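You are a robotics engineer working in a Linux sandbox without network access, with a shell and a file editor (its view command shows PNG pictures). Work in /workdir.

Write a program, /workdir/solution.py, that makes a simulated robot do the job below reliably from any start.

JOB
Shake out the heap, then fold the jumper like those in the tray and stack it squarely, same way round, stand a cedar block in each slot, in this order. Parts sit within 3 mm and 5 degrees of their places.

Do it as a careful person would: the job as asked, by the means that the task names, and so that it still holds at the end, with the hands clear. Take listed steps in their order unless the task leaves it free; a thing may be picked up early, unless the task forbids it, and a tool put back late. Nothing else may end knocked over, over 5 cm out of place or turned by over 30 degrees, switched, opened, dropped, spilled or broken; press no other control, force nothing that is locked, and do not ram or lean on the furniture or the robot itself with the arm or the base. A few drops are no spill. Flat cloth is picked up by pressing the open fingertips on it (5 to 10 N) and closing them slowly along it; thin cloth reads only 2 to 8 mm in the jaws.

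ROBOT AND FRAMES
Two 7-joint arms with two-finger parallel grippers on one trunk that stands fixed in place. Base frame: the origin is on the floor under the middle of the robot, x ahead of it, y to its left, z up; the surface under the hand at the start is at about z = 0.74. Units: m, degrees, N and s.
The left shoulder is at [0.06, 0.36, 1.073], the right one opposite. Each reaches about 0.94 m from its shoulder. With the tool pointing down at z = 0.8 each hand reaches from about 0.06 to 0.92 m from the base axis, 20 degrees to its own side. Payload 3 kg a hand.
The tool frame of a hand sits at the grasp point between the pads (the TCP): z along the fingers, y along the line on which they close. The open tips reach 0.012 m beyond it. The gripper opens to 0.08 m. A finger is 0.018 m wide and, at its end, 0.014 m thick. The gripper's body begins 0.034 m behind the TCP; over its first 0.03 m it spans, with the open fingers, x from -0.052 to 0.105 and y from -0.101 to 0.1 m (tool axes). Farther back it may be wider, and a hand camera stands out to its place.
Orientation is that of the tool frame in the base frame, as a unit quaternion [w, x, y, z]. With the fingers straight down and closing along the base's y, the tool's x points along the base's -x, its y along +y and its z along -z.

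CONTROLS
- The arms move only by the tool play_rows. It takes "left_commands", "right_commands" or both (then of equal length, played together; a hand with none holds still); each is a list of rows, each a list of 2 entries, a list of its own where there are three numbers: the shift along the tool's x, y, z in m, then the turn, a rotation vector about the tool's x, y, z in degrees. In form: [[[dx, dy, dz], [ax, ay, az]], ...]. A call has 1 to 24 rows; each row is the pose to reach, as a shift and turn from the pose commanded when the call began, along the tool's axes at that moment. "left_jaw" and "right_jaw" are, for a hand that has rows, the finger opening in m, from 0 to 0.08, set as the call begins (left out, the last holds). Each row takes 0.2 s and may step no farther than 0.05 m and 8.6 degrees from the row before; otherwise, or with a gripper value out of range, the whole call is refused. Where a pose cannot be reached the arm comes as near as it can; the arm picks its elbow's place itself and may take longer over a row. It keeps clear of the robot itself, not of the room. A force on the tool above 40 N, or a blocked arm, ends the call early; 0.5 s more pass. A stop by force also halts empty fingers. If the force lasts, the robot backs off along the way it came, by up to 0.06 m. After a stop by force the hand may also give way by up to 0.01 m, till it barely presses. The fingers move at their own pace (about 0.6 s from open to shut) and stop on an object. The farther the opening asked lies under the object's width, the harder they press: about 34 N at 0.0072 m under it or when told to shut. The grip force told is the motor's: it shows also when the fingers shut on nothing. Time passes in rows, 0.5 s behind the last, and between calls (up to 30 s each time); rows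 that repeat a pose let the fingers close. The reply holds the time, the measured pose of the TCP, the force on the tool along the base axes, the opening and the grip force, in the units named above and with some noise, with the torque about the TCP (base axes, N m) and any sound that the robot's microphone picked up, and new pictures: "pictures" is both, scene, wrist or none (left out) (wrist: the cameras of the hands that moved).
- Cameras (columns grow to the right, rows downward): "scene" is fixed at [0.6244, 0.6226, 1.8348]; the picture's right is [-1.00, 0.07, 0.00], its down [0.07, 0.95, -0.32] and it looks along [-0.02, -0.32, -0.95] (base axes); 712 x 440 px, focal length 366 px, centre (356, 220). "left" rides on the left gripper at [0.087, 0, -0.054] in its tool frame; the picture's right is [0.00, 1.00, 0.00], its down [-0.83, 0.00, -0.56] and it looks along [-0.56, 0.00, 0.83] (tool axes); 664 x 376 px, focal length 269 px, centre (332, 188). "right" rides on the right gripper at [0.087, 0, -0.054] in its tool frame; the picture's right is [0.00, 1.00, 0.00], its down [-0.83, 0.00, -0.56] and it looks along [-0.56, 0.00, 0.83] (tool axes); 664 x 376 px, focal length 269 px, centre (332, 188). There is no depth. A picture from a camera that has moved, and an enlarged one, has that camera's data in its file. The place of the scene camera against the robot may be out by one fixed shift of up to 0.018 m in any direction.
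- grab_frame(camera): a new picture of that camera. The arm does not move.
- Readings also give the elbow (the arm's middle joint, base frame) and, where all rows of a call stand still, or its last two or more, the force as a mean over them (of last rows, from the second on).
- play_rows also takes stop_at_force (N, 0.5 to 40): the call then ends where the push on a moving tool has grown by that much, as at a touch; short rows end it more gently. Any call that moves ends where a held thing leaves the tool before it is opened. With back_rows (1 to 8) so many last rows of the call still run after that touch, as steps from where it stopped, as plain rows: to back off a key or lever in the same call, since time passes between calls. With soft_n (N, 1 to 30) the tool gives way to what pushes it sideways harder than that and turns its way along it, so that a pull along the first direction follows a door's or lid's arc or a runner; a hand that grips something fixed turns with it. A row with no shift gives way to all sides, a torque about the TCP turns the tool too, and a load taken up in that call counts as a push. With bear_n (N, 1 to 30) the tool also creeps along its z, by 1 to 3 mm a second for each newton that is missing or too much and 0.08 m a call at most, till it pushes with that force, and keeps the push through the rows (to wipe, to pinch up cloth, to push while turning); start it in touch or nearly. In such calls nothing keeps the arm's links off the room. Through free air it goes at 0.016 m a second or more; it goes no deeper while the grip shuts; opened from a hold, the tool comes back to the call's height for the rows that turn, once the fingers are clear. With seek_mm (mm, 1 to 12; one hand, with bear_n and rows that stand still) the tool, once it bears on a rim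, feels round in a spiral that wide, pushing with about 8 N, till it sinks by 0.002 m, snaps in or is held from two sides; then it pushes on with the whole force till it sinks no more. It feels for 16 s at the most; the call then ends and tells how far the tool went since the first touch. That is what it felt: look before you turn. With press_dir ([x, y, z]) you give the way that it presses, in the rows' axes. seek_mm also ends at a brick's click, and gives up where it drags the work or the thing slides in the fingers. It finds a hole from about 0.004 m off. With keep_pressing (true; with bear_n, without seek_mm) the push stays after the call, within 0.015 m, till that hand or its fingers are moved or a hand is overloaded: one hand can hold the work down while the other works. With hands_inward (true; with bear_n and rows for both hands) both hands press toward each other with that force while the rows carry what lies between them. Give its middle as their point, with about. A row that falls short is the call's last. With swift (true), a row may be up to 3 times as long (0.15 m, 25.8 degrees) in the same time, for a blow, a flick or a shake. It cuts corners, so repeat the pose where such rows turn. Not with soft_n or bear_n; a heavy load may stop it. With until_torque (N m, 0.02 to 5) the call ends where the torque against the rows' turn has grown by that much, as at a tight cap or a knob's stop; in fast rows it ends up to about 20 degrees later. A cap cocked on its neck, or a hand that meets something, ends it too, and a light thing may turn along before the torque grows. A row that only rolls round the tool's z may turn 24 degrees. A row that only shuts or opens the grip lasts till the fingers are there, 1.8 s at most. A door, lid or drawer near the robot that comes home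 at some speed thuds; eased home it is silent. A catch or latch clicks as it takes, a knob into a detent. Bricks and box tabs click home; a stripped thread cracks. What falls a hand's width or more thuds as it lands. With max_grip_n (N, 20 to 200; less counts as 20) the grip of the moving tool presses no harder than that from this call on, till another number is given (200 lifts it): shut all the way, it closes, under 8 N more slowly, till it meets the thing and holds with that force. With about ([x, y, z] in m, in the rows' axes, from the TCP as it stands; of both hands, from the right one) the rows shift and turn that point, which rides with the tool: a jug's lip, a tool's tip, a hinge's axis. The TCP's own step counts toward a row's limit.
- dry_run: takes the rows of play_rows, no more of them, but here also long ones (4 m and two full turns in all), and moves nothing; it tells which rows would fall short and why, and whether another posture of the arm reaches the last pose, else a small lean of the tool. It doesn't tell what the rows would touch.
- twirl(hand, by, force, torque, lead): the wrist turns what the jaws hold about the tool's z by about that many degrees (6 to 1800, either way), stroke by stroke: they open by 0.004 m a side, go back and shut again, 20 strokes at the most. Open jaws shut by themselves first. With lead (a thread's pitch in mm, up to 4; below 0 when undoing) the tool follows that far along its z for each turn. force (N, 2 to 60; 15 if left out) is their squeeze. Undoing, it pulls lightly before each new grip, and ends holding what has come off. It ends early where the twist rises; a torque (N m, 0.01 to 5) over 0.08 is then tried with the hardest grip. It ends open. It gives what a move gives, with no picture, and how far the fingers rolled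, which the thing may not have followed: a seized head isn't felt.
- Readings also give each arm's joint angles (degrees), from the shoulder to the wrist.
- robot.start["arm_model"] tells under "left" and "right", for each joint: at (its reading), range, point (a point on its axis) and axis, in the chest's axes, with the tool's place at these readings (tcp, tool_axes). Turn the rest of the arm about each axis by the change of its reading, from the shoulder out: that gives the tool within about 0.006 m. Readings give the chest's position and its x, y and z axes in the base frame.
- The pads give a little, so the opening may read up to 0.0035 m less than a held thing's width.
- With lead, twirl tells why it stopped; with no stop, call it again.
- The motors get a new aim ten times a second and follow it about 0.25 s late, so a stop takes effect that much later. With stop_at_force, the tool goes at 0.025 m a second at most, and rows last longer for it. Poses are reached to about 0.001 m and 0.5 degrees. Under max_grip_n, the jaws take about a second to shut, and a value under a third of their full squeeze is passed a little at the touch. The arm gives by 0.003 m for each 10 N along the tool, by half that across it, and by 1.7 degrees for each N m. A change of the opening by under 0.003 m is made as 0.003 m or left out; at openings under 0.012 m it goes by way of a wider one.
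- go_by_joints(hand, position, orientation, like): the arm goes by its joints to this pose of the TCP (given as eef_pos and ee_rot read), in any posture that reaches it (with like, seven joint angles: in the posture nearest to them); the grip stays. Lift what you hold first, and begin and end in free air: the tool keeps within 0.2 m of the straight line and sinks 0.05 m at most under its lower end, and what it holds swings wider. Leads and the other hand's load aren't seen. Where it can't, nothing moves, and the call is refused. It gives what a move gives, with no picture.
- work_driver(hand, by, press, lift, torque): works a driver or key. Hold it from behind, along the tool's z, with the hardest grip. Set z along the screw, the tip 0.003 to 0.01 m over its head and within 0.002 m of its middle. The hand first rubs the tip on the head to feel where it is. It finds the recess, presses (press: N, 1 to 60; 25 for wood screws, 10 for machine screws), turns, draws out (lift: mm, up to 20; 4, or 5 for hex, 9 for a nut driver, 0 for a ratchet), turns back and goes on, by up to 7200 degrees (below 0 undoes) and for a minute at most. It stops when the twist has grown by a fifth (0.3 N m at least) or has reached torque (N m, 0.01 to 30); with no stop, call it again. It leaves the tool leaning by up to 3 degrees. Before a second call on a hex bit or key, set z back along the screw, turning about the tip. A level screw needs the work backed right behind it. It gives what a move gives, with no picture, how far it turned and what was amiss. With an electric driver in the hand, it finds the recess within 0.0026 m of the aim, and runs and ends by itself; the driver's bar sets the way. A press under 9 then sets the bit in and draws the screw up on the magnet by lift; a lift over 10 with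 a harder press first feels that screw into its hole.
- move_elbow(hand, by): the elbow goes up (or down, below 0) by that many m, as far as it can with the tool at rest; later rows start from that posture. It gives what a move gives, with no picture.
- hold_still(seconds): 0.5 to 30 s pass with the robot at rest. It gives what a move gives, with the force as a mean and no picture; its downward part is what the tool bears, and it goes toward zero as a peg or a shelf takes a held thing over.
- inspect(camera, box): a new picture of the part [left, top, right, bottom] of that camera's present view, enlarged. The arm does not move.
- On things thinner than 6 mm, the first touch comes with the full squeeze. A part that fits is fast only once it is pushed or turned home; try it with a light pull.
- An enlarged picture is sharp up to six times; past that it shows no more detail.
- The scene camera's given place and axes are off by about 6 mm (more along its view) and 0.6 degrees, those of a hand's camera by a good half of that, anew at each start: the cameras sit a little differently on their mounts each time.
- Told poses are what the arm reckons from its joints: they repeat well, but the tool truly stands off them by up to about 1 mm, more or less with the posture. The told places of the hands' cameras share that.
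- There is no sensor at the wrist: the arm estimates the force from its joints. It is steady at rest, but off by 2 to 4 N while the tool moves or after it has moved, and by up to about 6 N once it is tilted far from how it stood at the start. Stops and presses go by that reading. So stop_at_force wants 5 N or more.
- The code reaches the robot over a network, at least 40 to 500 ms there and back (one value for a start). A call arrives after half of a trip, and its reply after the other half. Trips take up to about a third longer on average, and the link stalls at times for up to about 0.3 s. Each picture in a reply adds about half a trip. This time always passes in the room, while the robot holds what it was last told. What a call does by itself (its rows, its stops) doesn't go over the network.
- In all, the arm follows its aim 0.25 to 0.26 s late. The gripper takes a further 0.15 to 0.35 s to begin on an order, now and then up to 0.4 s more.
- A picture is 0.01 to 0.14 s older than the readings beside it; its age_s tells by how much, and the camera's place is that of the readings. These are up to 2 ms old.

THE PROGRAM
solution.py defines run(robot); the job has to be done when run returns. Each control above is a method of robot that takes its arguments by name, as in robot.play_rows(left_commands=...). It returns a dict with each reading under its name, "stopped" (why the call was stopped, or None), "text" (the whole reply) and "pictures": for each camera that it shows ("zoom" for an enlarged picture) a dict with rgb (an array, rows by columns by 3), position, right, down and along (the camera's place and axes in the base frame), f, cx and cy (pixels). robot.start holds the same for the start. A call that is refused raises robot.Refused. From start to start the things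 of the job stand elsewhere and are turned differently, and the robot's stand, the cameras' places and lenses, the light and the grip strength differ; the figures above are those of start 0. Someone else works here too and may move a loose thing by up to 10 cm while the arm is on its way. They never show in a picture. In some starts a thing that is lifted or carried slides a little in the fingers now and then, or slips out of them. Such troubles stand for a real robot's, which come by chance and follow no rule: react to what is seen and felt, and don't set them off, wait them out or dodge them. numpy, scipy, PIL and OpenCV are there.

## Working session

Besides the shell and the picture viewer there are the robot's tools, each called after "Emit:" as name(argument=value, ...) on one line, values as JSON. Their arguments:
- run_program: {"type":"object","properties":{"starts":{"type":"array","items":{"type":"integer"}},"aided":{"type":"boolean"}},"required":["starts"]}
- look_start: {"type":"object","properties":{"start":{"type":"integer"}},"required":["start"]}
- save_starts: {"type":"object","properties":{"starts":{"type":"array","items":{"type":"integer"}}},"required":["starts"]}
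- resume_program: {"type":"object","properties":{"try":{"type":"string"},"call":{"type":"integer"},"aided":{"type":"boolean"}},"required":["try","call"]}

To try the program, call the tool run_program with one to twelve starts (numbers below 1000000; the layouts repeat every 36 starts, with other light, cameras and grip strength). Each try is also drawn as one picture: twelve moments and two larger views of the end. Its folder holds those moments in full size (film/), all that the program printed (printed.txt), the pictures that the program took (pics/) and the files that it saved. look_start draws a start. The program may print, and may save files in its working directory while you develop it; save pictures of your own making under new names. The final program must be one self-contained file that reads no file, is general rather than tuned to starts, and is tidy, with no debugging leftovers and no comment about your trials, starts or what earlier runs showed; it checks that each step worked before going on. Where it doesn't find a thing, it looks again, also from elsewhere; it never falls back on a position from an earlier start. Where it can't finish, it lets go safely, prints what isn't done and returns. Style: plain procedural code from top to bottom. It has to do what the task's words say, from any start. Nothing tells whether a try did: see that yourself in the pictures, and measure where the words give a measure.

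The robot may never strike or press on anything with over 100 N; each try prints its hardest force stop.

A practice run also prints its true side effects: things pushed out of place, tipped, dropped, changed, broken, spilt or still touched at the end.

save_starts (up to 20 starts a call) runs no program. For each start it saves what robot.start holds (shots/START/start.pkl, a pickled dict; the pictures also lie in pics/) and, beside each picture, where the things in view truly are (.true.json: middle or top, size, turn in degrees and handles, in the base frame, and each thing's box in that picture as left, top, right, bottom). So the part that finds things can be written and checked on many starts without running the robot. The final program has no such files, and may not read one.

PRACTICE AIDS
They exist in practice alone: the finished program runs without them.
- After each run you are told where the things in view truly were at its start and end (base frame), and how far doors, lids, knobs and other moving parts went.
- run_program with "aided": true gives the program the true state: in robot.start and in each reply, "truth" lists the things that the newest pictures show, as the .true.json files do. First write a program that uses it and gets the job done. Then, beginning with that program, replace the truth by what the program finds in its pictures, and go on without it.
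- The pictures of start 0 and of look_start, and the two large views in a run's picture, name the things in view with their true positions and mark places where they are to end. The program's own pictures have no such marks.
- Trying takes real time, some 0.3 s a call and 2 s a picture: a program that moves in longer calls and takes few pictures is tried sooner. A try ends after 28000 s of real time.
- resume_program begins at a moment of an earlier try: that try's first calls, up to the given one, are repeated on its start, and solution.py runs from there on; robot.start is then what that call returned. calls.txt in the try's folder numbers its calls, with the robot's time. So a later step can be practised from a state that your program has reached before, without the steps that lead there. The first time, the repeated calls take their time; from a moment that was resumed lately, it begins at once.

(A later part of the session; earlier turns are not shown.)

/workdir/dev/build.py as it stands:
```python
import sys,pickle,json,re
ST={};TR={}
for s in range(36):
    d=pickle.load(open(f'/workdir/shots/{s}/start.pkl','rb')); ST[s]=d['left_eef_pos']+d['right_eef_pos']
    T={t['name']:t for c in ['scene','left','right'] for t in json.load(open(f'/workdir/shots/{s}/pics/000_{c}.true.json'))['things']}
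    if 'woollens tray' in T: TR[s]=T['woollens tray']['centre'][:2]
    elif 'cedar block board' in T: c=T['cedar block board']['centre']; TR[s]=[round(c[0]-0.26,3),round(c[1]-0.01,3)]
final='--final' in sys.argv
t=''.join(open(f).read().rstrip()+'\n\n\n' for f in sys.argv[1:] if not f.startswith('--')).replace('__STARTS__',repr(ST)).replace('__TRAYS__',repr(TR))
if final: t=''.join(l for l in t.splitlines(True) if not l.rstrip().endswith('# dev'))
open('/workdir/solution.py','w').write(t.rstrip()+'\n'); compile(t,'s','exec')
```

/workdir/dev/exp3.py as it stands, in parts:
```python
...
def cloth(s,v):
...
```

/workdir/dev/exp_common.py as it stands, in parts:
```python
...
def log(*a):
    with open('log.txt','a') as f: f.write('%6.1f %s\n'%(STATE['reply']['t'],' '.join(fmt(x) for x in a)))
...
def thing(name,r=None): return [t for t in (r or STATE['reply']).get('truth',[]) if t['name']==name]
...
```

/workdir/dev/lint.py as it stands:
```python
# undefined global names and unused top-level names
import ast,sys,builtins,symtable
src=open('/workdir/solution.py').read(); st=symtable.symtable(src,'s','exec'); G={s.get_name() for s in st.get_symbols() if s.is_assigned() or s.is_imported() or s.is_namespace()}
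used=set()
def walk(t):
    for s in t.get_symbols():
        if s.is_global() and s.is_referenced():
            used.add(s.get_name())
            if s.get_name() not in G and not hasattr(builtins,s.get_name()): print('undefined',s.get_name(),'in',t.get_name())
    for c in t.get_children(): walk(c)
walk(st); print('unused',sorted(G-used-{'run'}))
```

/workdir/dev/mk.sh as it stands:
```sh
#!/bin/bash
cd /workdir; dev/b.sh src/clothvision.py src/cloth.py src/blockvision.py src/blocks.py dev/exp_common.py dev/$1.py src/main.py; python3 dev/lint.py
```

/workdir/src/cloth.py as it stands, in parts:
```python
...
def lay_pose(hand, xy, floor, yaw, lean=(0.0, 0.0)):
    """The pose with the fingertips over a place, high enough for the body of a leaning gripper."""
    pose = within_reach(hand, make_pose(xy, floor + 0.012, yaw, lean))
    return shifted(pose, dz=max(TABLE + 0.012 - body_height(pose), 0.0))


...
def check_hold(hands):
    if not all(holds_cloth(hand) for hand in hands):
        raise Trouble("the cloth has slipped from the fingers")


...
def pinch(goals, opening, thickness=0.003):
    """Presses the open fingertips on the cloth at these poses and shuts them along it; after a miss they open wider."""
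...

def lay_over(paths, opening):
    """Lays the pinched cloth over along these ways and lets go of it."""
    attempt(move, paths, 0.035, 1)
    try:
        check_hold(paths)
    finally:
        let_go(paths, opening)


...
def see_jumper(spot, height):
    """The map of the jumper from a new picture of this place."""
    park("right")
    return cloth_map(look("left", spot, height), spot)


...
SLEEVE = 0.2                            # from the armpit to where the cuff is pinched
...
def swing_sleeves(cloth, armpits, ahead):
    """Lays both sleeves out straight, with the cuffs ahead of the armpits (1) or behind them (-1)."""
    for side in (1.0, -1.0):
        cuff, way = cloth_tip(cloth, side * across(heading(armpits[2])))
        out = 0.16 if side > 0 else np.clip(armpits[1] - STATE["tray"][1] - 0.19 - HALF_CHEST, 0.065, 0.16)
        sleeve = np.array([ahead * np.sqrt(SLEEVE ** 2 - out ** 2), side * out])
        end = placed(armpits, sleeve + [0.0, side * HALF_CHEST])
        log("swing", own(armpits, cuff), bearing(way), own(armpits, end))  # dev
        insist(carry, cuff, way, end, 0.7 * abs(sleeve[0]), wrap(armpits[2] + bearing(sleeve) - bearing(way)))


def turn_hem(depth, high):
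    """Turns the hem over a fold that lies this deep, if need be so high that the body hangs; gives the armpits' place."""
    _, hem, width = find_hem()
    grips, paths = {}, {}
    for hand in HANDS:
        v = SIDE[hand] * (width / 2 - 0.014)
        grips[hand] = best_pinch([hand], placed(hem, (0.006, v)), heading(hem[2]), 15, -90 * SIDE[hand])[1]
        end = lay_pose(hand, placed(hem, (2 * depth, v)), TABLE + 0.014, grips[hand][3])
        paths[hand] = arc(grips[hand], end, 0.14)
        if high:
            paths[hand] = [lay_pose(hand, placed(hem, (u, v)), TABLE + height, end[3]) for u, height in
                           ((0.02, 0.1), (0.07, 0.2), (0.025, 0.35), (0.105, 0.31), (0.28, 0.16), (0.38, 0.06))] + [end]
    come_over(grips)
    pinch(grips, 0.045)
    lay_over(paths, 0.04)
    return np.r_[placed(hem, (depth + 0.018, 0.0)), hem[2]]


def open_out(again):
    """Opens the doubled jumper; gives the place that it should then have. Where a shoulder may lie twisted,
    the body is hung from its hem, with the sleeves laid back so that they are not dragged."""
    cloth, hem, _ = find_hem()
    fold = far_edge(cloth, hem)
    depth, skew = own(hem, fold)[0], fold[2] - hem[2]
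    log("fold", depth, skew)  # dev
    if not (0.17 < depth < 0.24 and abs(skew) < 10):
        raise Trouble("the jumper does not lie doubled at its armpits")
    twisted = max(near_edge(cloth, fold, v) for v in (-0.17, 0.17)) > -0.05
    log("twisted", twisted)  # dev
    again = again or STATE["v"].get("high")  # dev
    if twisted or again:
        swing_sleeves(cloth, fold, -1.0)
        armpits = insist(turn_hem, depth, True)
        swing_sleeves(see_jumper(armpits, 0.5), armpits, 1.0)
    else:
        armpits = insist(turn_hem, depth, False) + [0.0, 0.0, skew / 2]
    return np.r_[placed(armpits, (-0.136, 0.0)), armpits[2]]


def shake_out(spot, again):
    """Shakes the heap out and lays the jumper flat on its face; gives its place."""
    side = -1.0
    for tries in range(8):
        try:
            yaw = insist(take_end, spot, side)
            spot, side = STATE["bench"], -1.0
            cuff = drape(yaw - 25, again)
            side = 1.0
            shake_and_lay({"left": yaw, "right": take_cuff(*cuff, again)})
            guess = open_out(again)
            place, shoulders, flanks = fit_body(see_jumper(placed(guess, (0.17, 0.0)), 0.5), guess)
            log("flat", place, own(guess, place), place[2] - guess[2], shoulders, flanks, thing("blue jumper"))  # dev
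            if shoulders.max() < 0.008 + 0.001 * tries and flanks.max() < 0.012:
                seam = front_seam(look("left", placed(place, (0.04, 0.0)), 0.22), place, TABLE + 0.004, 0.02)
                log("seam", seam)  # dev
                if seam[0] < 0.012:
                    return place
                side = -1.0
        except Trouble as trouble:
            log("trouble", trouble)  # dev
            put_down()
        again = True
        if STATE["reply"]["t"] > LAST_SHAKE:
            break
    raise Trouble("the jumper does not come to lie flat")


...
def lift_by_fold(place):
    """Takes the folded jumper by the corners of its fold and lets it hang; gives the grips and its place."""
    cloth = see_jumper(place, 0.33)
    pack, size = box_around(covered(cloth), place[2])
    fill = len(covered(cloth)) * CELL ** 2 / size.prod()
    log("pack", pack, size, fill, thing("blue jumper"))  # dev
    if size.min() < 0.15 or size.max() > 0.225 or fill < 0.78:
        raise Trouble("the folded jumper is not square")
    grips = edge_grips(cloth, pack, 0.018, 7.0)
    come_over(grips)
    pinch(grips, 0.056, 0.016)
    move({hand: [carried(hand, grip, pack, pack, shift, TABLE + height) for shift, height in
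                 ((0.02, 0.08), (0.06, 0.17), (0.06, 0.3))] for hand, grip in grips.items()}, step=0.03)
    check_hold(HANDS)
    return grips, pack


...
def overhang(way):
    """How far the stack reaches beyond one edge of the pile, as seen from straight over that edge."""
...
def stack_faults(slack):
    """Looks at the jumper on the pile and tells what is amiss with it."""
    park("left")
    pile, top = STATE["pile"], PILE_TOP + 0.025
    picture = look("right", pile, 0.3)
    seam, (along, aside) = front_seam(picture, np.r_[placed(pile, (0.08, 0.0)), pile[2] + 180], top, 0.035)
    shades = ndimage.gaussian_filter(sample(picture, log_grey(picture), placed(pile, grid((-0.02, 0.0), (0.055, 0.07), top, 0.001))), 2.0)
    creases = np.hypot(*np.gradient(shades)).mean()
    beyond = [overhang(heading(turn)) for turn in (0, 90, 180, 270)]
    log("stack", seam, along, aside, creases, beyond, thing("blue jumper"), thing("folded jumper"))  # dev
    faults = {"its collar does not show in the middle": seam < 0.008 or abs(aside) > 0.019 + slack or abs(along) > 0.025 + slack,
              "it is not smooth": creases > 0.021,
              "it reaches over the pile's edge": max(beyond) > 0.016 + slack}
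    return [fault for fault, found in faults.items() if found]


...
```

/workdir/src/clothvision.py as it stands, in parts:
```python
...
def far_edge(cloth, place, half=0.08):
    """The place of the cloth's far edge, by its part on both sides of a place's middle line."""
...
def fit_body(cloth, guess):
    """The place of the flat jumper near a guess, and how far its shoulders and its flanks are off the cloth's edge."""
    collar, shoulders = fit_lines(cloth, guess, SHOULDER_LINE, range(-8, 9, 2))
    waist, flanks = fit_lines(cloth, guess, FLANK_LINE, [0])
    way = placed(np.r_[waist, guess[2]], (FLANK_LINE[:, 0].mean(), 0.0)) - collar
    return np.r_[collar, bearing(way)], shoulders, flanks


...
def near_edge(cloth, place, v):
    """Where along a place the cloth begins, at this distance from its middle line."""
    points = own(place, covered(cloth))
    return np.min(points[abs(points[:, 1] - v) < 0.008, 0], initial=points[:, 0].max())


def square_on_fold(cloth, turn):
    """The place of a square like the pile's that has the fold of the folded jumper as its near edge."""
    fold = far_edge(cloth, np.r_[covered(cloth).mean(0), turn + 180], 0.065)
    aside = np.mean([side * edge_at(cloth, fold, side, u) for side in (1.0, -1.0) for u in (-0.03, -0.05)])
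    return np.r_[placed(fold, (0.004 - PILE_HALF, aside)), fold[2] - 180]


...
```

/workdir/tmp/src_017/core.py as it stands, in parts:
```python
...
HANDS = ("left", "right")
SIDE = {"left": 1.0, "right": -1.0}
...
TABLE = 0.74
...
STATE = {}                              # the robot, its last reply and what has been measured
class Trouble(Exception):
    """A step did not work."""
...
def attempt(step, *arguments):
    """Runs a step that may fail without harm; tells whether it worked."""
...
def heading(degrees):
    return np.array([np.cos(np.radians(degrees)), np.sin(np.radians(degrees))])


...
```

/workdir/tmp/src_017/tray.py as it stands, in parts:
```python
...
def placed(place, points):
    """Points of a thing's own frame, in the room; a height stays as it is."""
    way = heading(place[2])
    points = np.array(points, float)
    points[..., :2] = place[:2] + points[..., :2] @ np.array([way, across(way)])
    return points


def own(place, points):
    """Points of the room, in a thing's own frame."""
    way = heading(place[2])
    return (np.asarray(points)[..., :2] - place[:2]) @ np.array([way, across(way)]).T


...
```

```bash
cd /workdir && grep -h "lay_over<turn_hem" runs/017_start*/trace.txt | grep set_jaws | cut -c1-260 | head -20; cat dev/exp_common.py; cat dev/dry.py
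```

```text
import time, json, pickle
STARTS=__STARTS__
def fmt(x):
    if isinstance(x,np.ndarray): return str(np.round(x,4).tolist())
    if isinstance(x,(float,np.floating)): return '%.4f'%x
    if isinstance(x,dict): return '{'+', '.join('%s: %s'%(k,fmt(v)) for k,v in x.items())+'}'
    if isinstance(x,(list,tuple)): return '['+', '.join(fmt(v) for v in x)+']'
    return str(x)
def log(*a):
    with open('log.txt','a') as f: f.write('%6.1f %s\n'%(STATE['reply']['t'],' '.join(fmt(x) for x in a)))
def which(robot):
    p=np.array(robot.start['left_eef_pos']+robot.start['right_eef_pos'])
    return min(STARTS,key=lambda s:np.abs(np.array(STARTS[s])-p).sum())
def thing(name,r=None): return [t for t in (r or STATE['reply']).get('truth',[]) if t['name']==name]
def trace(paths,options):
    r=STATE['reply']; STATE['calls']=STATE.get('calls',0)+1
    short=[l for l in r['text'].split('\n') if 'out of reach' in l or 'sound' in l]
    import sys; f=sys._getframe(2); names=[]
    while f and len(names)<3: names.append(f.f_code.co_name); f=f.f_back
    with open('trace.txt','a') as o:
        o.write('%3d %6.1f %s n%d %s'%(STATE['calls'],r['t'],'<'.join(names),len(next(iter(paths.values()))),{k:v for k,v in options.items() if 'commands' not in k}))
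        for h in paths: o.write(' | %s %s F%s w%.4f q%s'%(h[0],np.round(pose_of(h),3).tolist()[:3]+np.round(pose_of(h)[3:]).astype(int).tolist(),r[h+'_ft_force'],r[h+'_width'],np.round(r[h+'_joint angles']).astype(int).tolist()))
        o.write(' %s %s\n'%('STOP '+r['stopped'][:110] if r['stopped'] else '','SHORT %s'%short if short else ''))
def rep(tag):
    r=STATE['reply']; log(tag,r['stopped'],*[f"{h[0]}:{r[h+'_eef_pos']} F{r[h+'_ft_force']} w{r[h+'_width']}" for h in HANDS])
def snap(pic,tag=None,**more):
    import sys
    f=sys._getframe(1)
    while tag is None:
        if f.f_code.co_name not in ('look','<listcomp>','<dictcomp>'): tag=f.f_code.co_name
        f=f.f_back
    k=STATE['snap']=STATE.get('snap',0)+1
    pickle.dump(dict(more,tag=tag,pic=pic,truth=STATE['reply'].get('truth'),t=STATE['reply']['t'],tray=STATE.get('tray'),poses={h:pose_of(h) for h in HANDS}),open('snap%03d_%s.pkl'%(k,tag),'wb'))
# dry rehearsal of solution.py with synthetic cloth maps: Python errors, reach, body height
import sys,os,json,re; sys.path.insert(0,'/workdir/dev'); os.chdir('/workdir/tmp')
from fake import *; import cv2
TR=eval(os.popen("cd /workdir; python3 - <<'X'\nimport re\nexec(open('dev/build.py').read().split('final=')[0]); print(TR)\nX").read())
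for st in map(int,sys.argv[1:]):
    G={}; exec(open('/workdir/solution.py').read(),G); S=G['STATE']; x0,y0=TR.get(st,(.482,-.36))
    pic=dict(pickle.load(open(f'/workdir/shots/{st}/start.pkl','rb'))['pictures']['left'])
    rob=Fake(st,pic); G['snap']=lambda *a,**k:None; worst={}
    def names():
        f=sys._getframe(1); N=[]
        while f: N.append(f.f_code.co_name); f=f.f_back
        return N
    def trace(paths,options):
        N=[n for n in names()[1:] if n not in('play','move','travel','trace','attempt','set_jaws','let_go','pinch','carry','come_over','park','see_jumper','<dictcomp>','swing','insist','lay_over')][0]
        for h,P in paths.items():
            for p in list(P)+[G['pose_of'](h)]:
                if p is None: continue
                w=worst.setdefault(N+h[0],[0,0,9,999]); w[:]=[max(w[0],np.linalg.norm(p[4:])),max(w[1],G['overreach'](h,p)),min(w[2],G['body_height'](p)),min(w[3],G['wrist_room'](h,p,p[3]))]
    G['trace']=trace
    def ft(): S['tray']=np.r_[x0,y0,0.]; S['wood']=0
    G['find_tray']=ft; G['check_tray']=lambda:(pic,np.r_[S['tray'][:2]-[0.026,0],0.])
    def sl(goal): S['tray']=goal
    G['slide_tray']=sl; G['front_seam']=lambda *a:(0.0,(0,0)); G['overhang']=lambda w:(G['look']('right',G['placed'](S['pile'],0.102*w),0.36),0.0)[1]
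    def cm(picture,centre,half=(0.3,0.5)):
        N=names(); P=G['grid'](centre,half,0.744,0.002)[...,:2]; b=S['bench']; m=np.zeros(P.shape[:2],np.uint8)
        def poly(Q): cv2.fillPoly(m,[((np.array(Q)-P[0,0])/0.002)[:,::-1].astype(np.int32)],1)
        def sym(Q,o): Q=np.array(Q); poly(np.r_[Q,Q[::-1]*[1,-1]]+o)
        F=b+[-0.135,0]
        if 'take_end' in N or 'find_jumper' in N: c=np.array([x0+0.37,y0+0.74]); poly(c+[[.1,.1],[.1,-.1],[.01,-.1],[.01,-.125],[-.01,-.125],[-.01,-.1],[-.1,-.1],[-.1,.1]])
        elif 'drape' in N: poly([[.48,centre[1]],[.52,centre[1]],[.6,b[1]+.3],[.4,b[1]+.3]])
        elif 'find_hem' in N: sym([[-.21,.128],[-.09,.147],[0.1,.3],[0.13,0.28],[0,.15]],b+[0.0,0])
        elif 'open_out' in N: sym([[0,.045],[.04,.15],[-0.01,.3],[.025,.32],[.155,.149],[.25,.143],[.353,.124]],F+[0.017,0])
        elif 'shake_out' in N: sym([[0,.045],[.045,.15],[.27,.35],[.3,.31],[.155,.149],[.25,.143],[.353,.124]],F+[0.017,0])
        elif 'fold_side' in N:
            S['n']=S.get('n',0)+1
            if S['n']%2: sym([[0,.045],[.03,.09],[.17,.27],[.2,.25],[.15,.09],[.353,.12]],F)
            else: sym([[0,.09],[.353,.09]],F)
        elif 'tuck_in' in N or 'take_shoulders' in N: sym([[0,.09],[.353,.09]],F)
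        else: sym([[.175,.09],[.35,.09]],F)
        return P,m>0
    G['cloth_map']=cm
    if 'stand_blocks' in G: G['stand_blocks']=lambda:None
    print('==',st,x0,y0); G['run'](rob)
    print('  ',rob.calls,'calls;',' '.join('%s:%d/%d/%d/%d'%(k,w[0],1000*w[1],1000*(w[2]-0.74),w[3]) for k,w in worst.items() if w[0]>22 or w[1]>0.001 or w[2]<0.748 or w[3]<20))
```

```bash
cd /workdir && for s in 39 40 42 43 48 54 55 56 59 61 67 69; do echo -n "$s: "; grep -h "set_jaws<let_go<lay_over" runs/017_start$s/trace.txt | grep "| l .*| r " | head -1 | sed 's/q\[[^]]*\]//g' | cut -c1-260; done; ls dev tmp | head -150
```

```text
39:  38   95.5 set_jaws<let_go<lay_over n1 {'left_jaw': 0.04, 'right_jaw': 0.04} | l [0.787, 0.255, 0.76, -90, 0, 0] F[0.4, 1.4, 0.7] w0.0403  | r [0.788, 0.04, 0.764, 90, 16, 9] F[1.3, 0.7, 4.8] w0.0393   
40:  39   97.7 set_jaws<let_go<lay_over n1 {'left_jaw': 0.04, 'right_jaw': 0.04} | l [0.806, 0.232, 0.762, -89, 0, 0] F[1.0, 1.3, -0.2] w0.0399  | r [0.813, 0.013, 0.767, 91, 20, 10] F[2.3, 1.3, 6.5] w0.0389   
42:  41  102.6 set_jaws<let_go<lay_over n1 {'left_jaw': 0.04, 'right_jaw': 0.04} | l [0.757, 0.178, 0.761, -93, 0, 0] F[-0.7, 1.5, -0.2] w0.0395  | r [0.744, -0.037, 0.764, 87, 0, 0] F[0.6, -1.3, 1.5] w0.0399   
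43:  61  139.6 set_jaws<let_go<lay_over n1 {'left_jaw': 0.04, 'right_jaw': 0.04} | l [0.825, 0.246, 0.765, -101, 0, 0] F[-0.2, 0.7, -0.2] w0.0402  | r [0.785, 0.029, 0.767, 79, 13, 7] F[-2.2, -0.5, -1.3] w0.0400   
48:  86  235.3 set_jaws<let_go<lay_over n1 {'left_jaw': 0.04, 'right_jaw': 0.04} | l [0.76, 0.266, 0.766, -87, 0, 0] F[-1.2, -0.5, -0.1] w0.0403  | r [0.77, 0.052, 0.765, 92, 11, 7] F[-0.8, -0.9, -0.4] w0.0398   
54:  59  152.7 set_jaws<let_go<lay_over n1 {'left_jaw': 0.04, 'right_jaw': 0.04} | l [0.773, 0.098, 0.766, -93, 0, 0] F[1.1, -1.3, 1.7] w0.0403  | r [0.759, -0.12, 0.764, 87, 0, 0] F[-0.2, 0.2, -1.6] w0.0405   
55: 100  230.3 set_jaws<let_go<lay_over n1 {'left_jaw': 0.04, 'right_jaw': 0.04} | l [0.84, 0.255, 0.766, -98, 3, 0] F[-1.0, -1.6, 0.7] w0.0403  | r [0.81, 0.058, 0.78, 82, 29, 16] F[0.8, 0.0, 0.6] w0.0405   
56:  60  139.8 set_jaws<let_go<lay_over n1 {'left_jaw': 0.04, 'right_jaw': 0.04} | l [0.767, 0.192, 0.764, -91, 0, 0] F[-1.1, 0.7, 0.9] w0.0401  | r [0.765, -0.024, 0.765, 89, 1, 1] F[-0.6, -0.6, -0.6] w0.0405   
59:  39  104.7 set_jaws<let_go<lay_over n1 {'left_jaw': 0.04, 'right_jaw': 0.04} | l [0.82, 0.268, 0.766, -92, 0, 0] F[0.0, 1.6, 0.1] w0.0406  | r [0.814, 0.054, 0.778, 88, 29, 16] F[-1.5, 2.5, -0.5] w0.0398   
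61:  38  107.4 set_jaws<let_go<lay_over n1 {'left_jaw': 0.04, 'right_jaw': 0.04} | l [0.773, 0.262, 0.762, -94, 0, 0] F[1.9, -1.2, 0.3] w0.0395  | r [0.757, 0.05, 0.763, 86, 9, 6] F[0.0, -1.7, 0.5] w0.0396   
67:  39   93.2 set_jaws<let_go<lay_over n1 {'left_jaw': 0.04, 'right_jaw': 0.04} | l [0.762, 0.219, 0.763, -92, 0, 0] F[-0.6, 0.1, 0.4] w0.0396  | r [0.753, 0.0, 0.762, 88, 1, 1] F[-0.4, 1.1, 1.3] w0.0403   
69:  39  100.7 set_jaws<let_go<lay_over n1 {'left_jaw': 0.04, 'right_jaw': 0.04} | l [0.797, 0.283, 0.762, -89, 0, 0] F[-0.5, -0.3, -0.5] w0.0396  | r [0.802, 0.066, 0.77, 91, 26, 15] F[1.8, -1.2, 3.2] w0.0401   
dev:
b.sh
build.py
cv.py
dry.py
exp10.py
exp11.py
exp12.py
exp13.py
exp3.py
exp4.py
exp5.py
exp6.py
exp7.py
exp8.py
exp9.py
exp_common.py
fake.py
lib0.py
lint.py
logs.sh
mk.sh
mont.py
pick.py
sheet.py
snaps.py
tr.sh
vis.py

tmp:
b1.py
b2.py
b3.py
c1.py
c2.py
col.py
log.txt
o1.txt
o38.txt
reach.py
src_011
src_013
src_014
src_015
src_016
src_017
t.py
t1.py
t10.py
t11.py
t12.py
t13.py
t14.py
t15.py
t16.py
t17.py
t18.py
t19.py
t2.py
t20.py
t21.py
t22.py
t23.py
t24.py
t3.py
t30.py
t31.py
t32.py
t33.py
t34.py
t35.py
t36.py
t37.py
t38.py
t4.py
t5.py
t6.py
t7.py
t8.py
trace.txt
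v.py
v1.py
v2.py
v3.py
v4.py
v5.py
v6.py
v7.py
v8.py
v9.py
```

```bash
cd /workdir && python3 - <<'EOF'
p='src/cloth.py'; s=open(p).read()
def rep(a,b):
    global s
    assert s.count(a)==1,(s.count(a),a)
    s=s.replace(a,b)
rep('''def lay_over(paths, opening):
    """Lays the pinched cloth over along these ways and lets go of it."""
    attempt(move, paths, 0.035, 1)
    try:
        check_hold(paths)
    finally:
''','''def lay_over(paths, opening, strokes=None):
    """Lays the pinched cloth over along these ways and lets go; a stroke onward keeps its edge from falling back."""
    laid = attempt(move, paths, 0.035, 1)
    try:
        check_hold(paths)
        if laid and strokes:
            attempt(move, strokes, 0.008, 0, dict.fromkeys(strokes, opening))
    finally:
''')
rep('''    grips, paths = {}, {}
    for hand in HANDS:
        v = SIDE[hand] * (width / 2 - 0.014)
''','''    grips, paths, strokes = {}, {}, {}
    for hand in HANDS:
        v = SIDE[hand] * (width / 2 - 0.014)
''')
rep('''        end = lay_pose(hand, placed(hem, (2 * depth, v)), TABLE + 0.014, grips[hand][3])
''','''        end, strokes[hand] = (lay_pose(hand, placed(hem, (2 * depth + more, v)), TABLE + 0.014, grips[hand][3])
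                              for more in (0.0, 0.035))
''')
rep('''    pinch(grips, 0.045)
    lay_over(paths, 0.04)
''','''    pinch(grips, 0.045)
    lay_over(paths, 0.04, strokes)
''')
rep('''    log("fold", depth, skew)  # dev
    if not (0.17 < depth < 0.24 and abs(skew) < 10):
        raise Trouble("the jumper does not lie doubled at its armpits")
    twisted = max(near_edge(cloth, fold, v) for v in (-0.17, 0.17)) > -0.05
    log("twisted", twisted)  # dev
    again = again or STATE["v"].get("high")  # dev
    if twisted or again:
        swing_sleeves(cloth, fold, -1.0)
''','''    twisted = max(near_edge(cloth, fold, v) for v in (-0.17, 0.17)) > -0.05
    log("fold", depth, skew, "twisted", twisted)  # dev
    if not (0.17 < depth < 0.24 and abs(skew) < (14 if twisted else 10)):
        raise Trouble("the jumper does not lie doubled at its armpits")
    if twisted or again:
        swing_sleeves(cloth, fold - [0.0, 0.0, skew / 2], -1.0)
''')
rep('''        sleeve = np.array([ahead * np.sqrt(SLEEVE ** 2 - out ** 2), side * out])
''','''        sleeve = np.array([ahead * np.sqrt(SLEEVE ** 2 - out ** 2), side * out]) * (0.95 if ahead > 0 else 1.0)
''')
rep('''def shake_out(spot, again):''','''def lies_flat(cloth, place, slack):
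    """Whether the shoulders, the flanks and the hem are those of a jumper that lies smooth at this place."""


def shake_out(spot, again):''') if False else None
rep('''            place, shoulders, flanks = fit_body(see_jumper(placed(guess, (0.17, 0.0)), 0.5), guess)
            log("flat", place, own(guess, place), place[2] - guess[2], shoulders, flanks, thing("blue jumper"))  # dev
            if shoulders.max() < 0.008 + 0.001 * tries and flanks.max() < 0.012:
''','''            cloth = see_jumper(placed(guess, (0.17, 0.0)), 0.5)
            place, shoulders, flanks = fit_body(cloth, guess)
            skew = far_edge(cloth, place)[2] - place[2]
            log("flat", place, own(guess, place), place[2] - guess[2], shoulders, flanks, "skew", skew, thing("blue jumper"))  # dev
            if shoulders.max() < 0.008 + 0.001 * tries and flanks.max() < 0.012 and abs(skew) < 6.5 + 0.5 * tries:
''')
rep('''        raise Trouble("the folded jumper is not square")
''','''        raise Trouble("the folded jumper is not square")
    pack = (pack + square_on_fold(cloth, pack[2])) / 2
''')
rep('''    beyond = [overhang(heading(turn)) for turn in (0, 90, 180, 270)]
''','''    beyond = np.array([overhang(heading(turn)) for turn in (0, 90, 180, 270)])
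''')
rep('''    faults = {"its collar does not show in the middle": seam < 0.008 or abs(aside) > 0.019 + slack or abs(along) > 0.025 + slack,
              "it is not smooth": creases > 0.021,
              "it reaches over the pile's edge": max(beyond) > 0.016 + slack}
''','''    faults = {"its collar does not show": seam < 0.0065,
              "its collar is off the middle": abs(aside) > 0.022 + slack or abs(along) > 0.025 + slack,
              "it is not smooth": creases > 0.021,
              "it reaches over the pile's edge": (beyond - slack > [0.009, 0.016, 0.016, 0.016]).any()}
''')
open(p,'w').write(s)
EOF
grep -h " stack " runs/016_start*/log.txt runs/017_start*/log.txt | cut -c1-90; dev/mk.sh exp13; time python3 dev/dry.py 0 13 2 18 21 28 20 34
```

```text
 494.3 stack 0.0742 0.0090 0.0020 0.0093 [-0.0020, 0.0000, 0.0080, 0.0080] [{name: blue ju
 375.2 stack 0.0473 0.0060 -0.0030 0.0086 [-0.0040, -0.0040, 0.0020, 0.0080] [{name: blue 
 378.6 stack 0.0350 -0.0070 -0.0180 0.0179 [0.0540, 0.0040, -0.0140, 0.0120] [{name: blue 
 508.3 stack 0.0553 0.0230 0.0280 0.0252 [0.0203, -0.0014, 0.0006, 0.0099] [{name: blue ju
 455.9 stack 0.0501 -0.0110 -0.0070 0.0079 [0.0060, 0.0060, -0.0020, -0.0020] [{name: blue
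 374.6 stack 0.0644 0.0200 -0.0130 0.0183 [-0.0020, -0.0020, -0.0000, 0.0080] [{name: blue
 546.6 stack 0.0226 0.0190 -0.0200 0.0146 [0.0060, 0.0080, -0.0020, 0.0080] [{name: blue j
 282.3 stack 0.0554 0.0100 -0.0070 0.0151 [-0.0020, 0.0020, 0.0060, -0.0000] [{name: blue 
 392.4 stack 0.0661 0.0170 -0.0020 0.0099 [-0.0037, -0.0049, -0.0011, 0.0107] [{name: blue
 271.4 stack 0.0698 0.0170 -0.0260 0.0131 [-0.0020, 0.0000, 0.0040, -0.0000] [{name: blue 
 853.6 stack 0.0749 0.0100 0.0000 0.0110 [-0.0040, 0.0000, 0.0080, -0.0000] [{name: blue j
 276.2 stack 0.0414 0.0070 -0.0070 0.0107 [-0.0020, -0.0040, -0.0020, 0.0120] [{name: blue
 267.0 stack 0.0231 0.0130 -0.0110 0.0089 [-0.0040, -0.0040, 0.0020, 0.0020] [{name: blue 
 373.7 stack 0.0139 0.0200 -0.0080 0.0160 [-0.0036, -0.0031, 0.0066, 0.0076] [{name: blue 
 484.7 stack 0.0256 0.0090 -0.0010 0.0153 [-0.0020, -0.0040, 0.0060, 0.0120] [{name: blue 
 410.7 stack -0.0063 0.0120 -0.0060 0.0332 [0.0072, -0.0028, 0.0189, 0.0229] [{name: blue 
 452.0 stack -0.0030 -0.0310 -0.0350 0.0162 [-0.0040, -0.0020, 0.0020, 0.0160] [{name: blu
 353.7 stack 0.0522 0.0100 -0.0200 0.0130 [0.0040, 0.0040, -0.0020, 0.0040] [{name: blue j
 789.6 stack 0.0150 0.0080 -0.0190 0.0150 [-0.0017, 0.0073, -0.0013, 0.0041] [{name: blue 
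 307.2 stack 0.0491 0.0160 -0.0110 0.0123 [-0.0035, 0.0087, 0.0165, 0.0203] [{name: blue j
 803.3 stack 0.0127 -0.0310 -0.0280 0.0153 [-0.0020, -0.0020, 0.0180, 0.0120] [{name: blue
 311.0 stack 0.0077 0.0180 0.0060 0.0181 [-0.0020, 0.0040, 0.0020, -0.0020] [{name: blue j
 822.0 stack 0.0550 0.0160 0.0060 0.0145 [-0.0020, -0.0060, 0.0040, 0.0080] [{name: blue j
 269.2 stack 0.0232 0.0190 -0.0040 0.0150 [-0.0040, 0.0000, 0.0080, 0.0200] [{name: blue j
 712.4 stack 0.0609 0.0110 -0.0010 0.0167 [0.0004, 0.0010, -0.0015, 0.0251] [{name: blue j
 335.2 stack 0.0485 0.0240 -0.0110 0.0104 [-0.0040, 0.0060, 0.0120, 0.0100] [{name: blue j
unused ['json', 'rep', 'time']
== 0 0.432 -0.06
Not done neatly: the jumper is stacked, but its collar does not show.
   337 calls; lookl:24/0/145/27 drapel:26/0/104/44 lookr:24/0/205/61 turn_heml:30/0/27/52 turn_hemr:46/0/11/137 shake_outr:46/0/88/88 fold_flapl:23/0/54/95 fold_in_halfr:32/0/12/143 put_downr:23/0/285/88 open_outr:46/0/88/88
== 13 0.532 -0.36
Not done neatly: the jumper is stacked, but its collar does not show.
   340 calls; lookl:24/0/135/43 take_endl:38/0/24/65 drapel:43/0/69/54 lookr:24/0/207/83 turn_hemr:27/0/12/147 shake_outr:26/0/92/115 fold_flapl:23/0/53/83 lay_on_pilel:24/0/96/133 put_downr:23/0/285/115 open_outr:26/0/92/115
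== 2 0.432 -0.46
Not done neatly: the jumper is stacked, but its collar does not show.
   341 calls; lookl:24/0/137/39 drapel:48/0/105/29 lookr:24/0/205/87 fold_flapl:23/0/54/77 lay_on_pilel:32/0/93/139 put_downr:23/0/285/123
== 18 0.432 -0.56
Not done neatly: the jumper is stacked, but its collar does not show.
Not done neatly: the jumper is stacked, but it is not smooth.
   343 calls; lookl:24/0/140/28 drapel:66/0/82/81 lookr:24/0/205/89 fold_flapl:23/0/52/64 lay_on_pilel:28/0/93/139 put_downr:23/0/285/144
== 21 0.382 -0.71
Not done neatly: the jumper is stacked, but its collar does not show.
   343 calls; lookl:24/0/136/28 drapel:66/0/72/88 lookr:24/0/201/85 fold_flapl:23/0/49/64 put_downr:23/0/285/147
== 28 0.382 -0.51
Not done neatly: the jumper is stacked, but its collar does not show.
   343 calls; lookl:24/0/140/28 drapel:66/0/105/24 lookr:24/0/201/85 fold_flapl:23/0/52/64 put_downr:23/0/285/147
== 20 0.382 -0.46
Not done neatly: the jumper is stacked, but its collar does not show.
   341 calls; lookl:24/0/137/39 drapel:48/0/104/28 lookr:24/0/201/84 fold_flapl:23/0/54/77 lay_on_pilel:23/0/87/136 put_downr:23/0/285/123
== 34 0.432 -0.16
Not done neatly: the jumper is stacked, but its collar does not show.
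   339 calls; lookl:24/0/145/31 drapel:32/0/105/37 lookr:24/0/206/71 turn_heml:45/0/10/114 turn_hemr:24/0/13/141 shake_outr:24/0/94/96 fold_flapl:23/0/54/89 put_downr:23/0/285/96 open_outr:24/0/94/96
real	0m26.987s
user	0m23.301s
sys	0m0.660s
```

```bash
cd /workdir && cat > dev/exp14.py <<'EOF'
VAR={}
LAST_ROUND,LAST_SHAKE=100.0,300.0
_blocks=stand_blocks
def stand_blocks():
    if STATE['reply']['t']<400: _blocks()
EOF
dev/mk.sh exp14
```

```text
unused ['json', 'rep', 'time']
```

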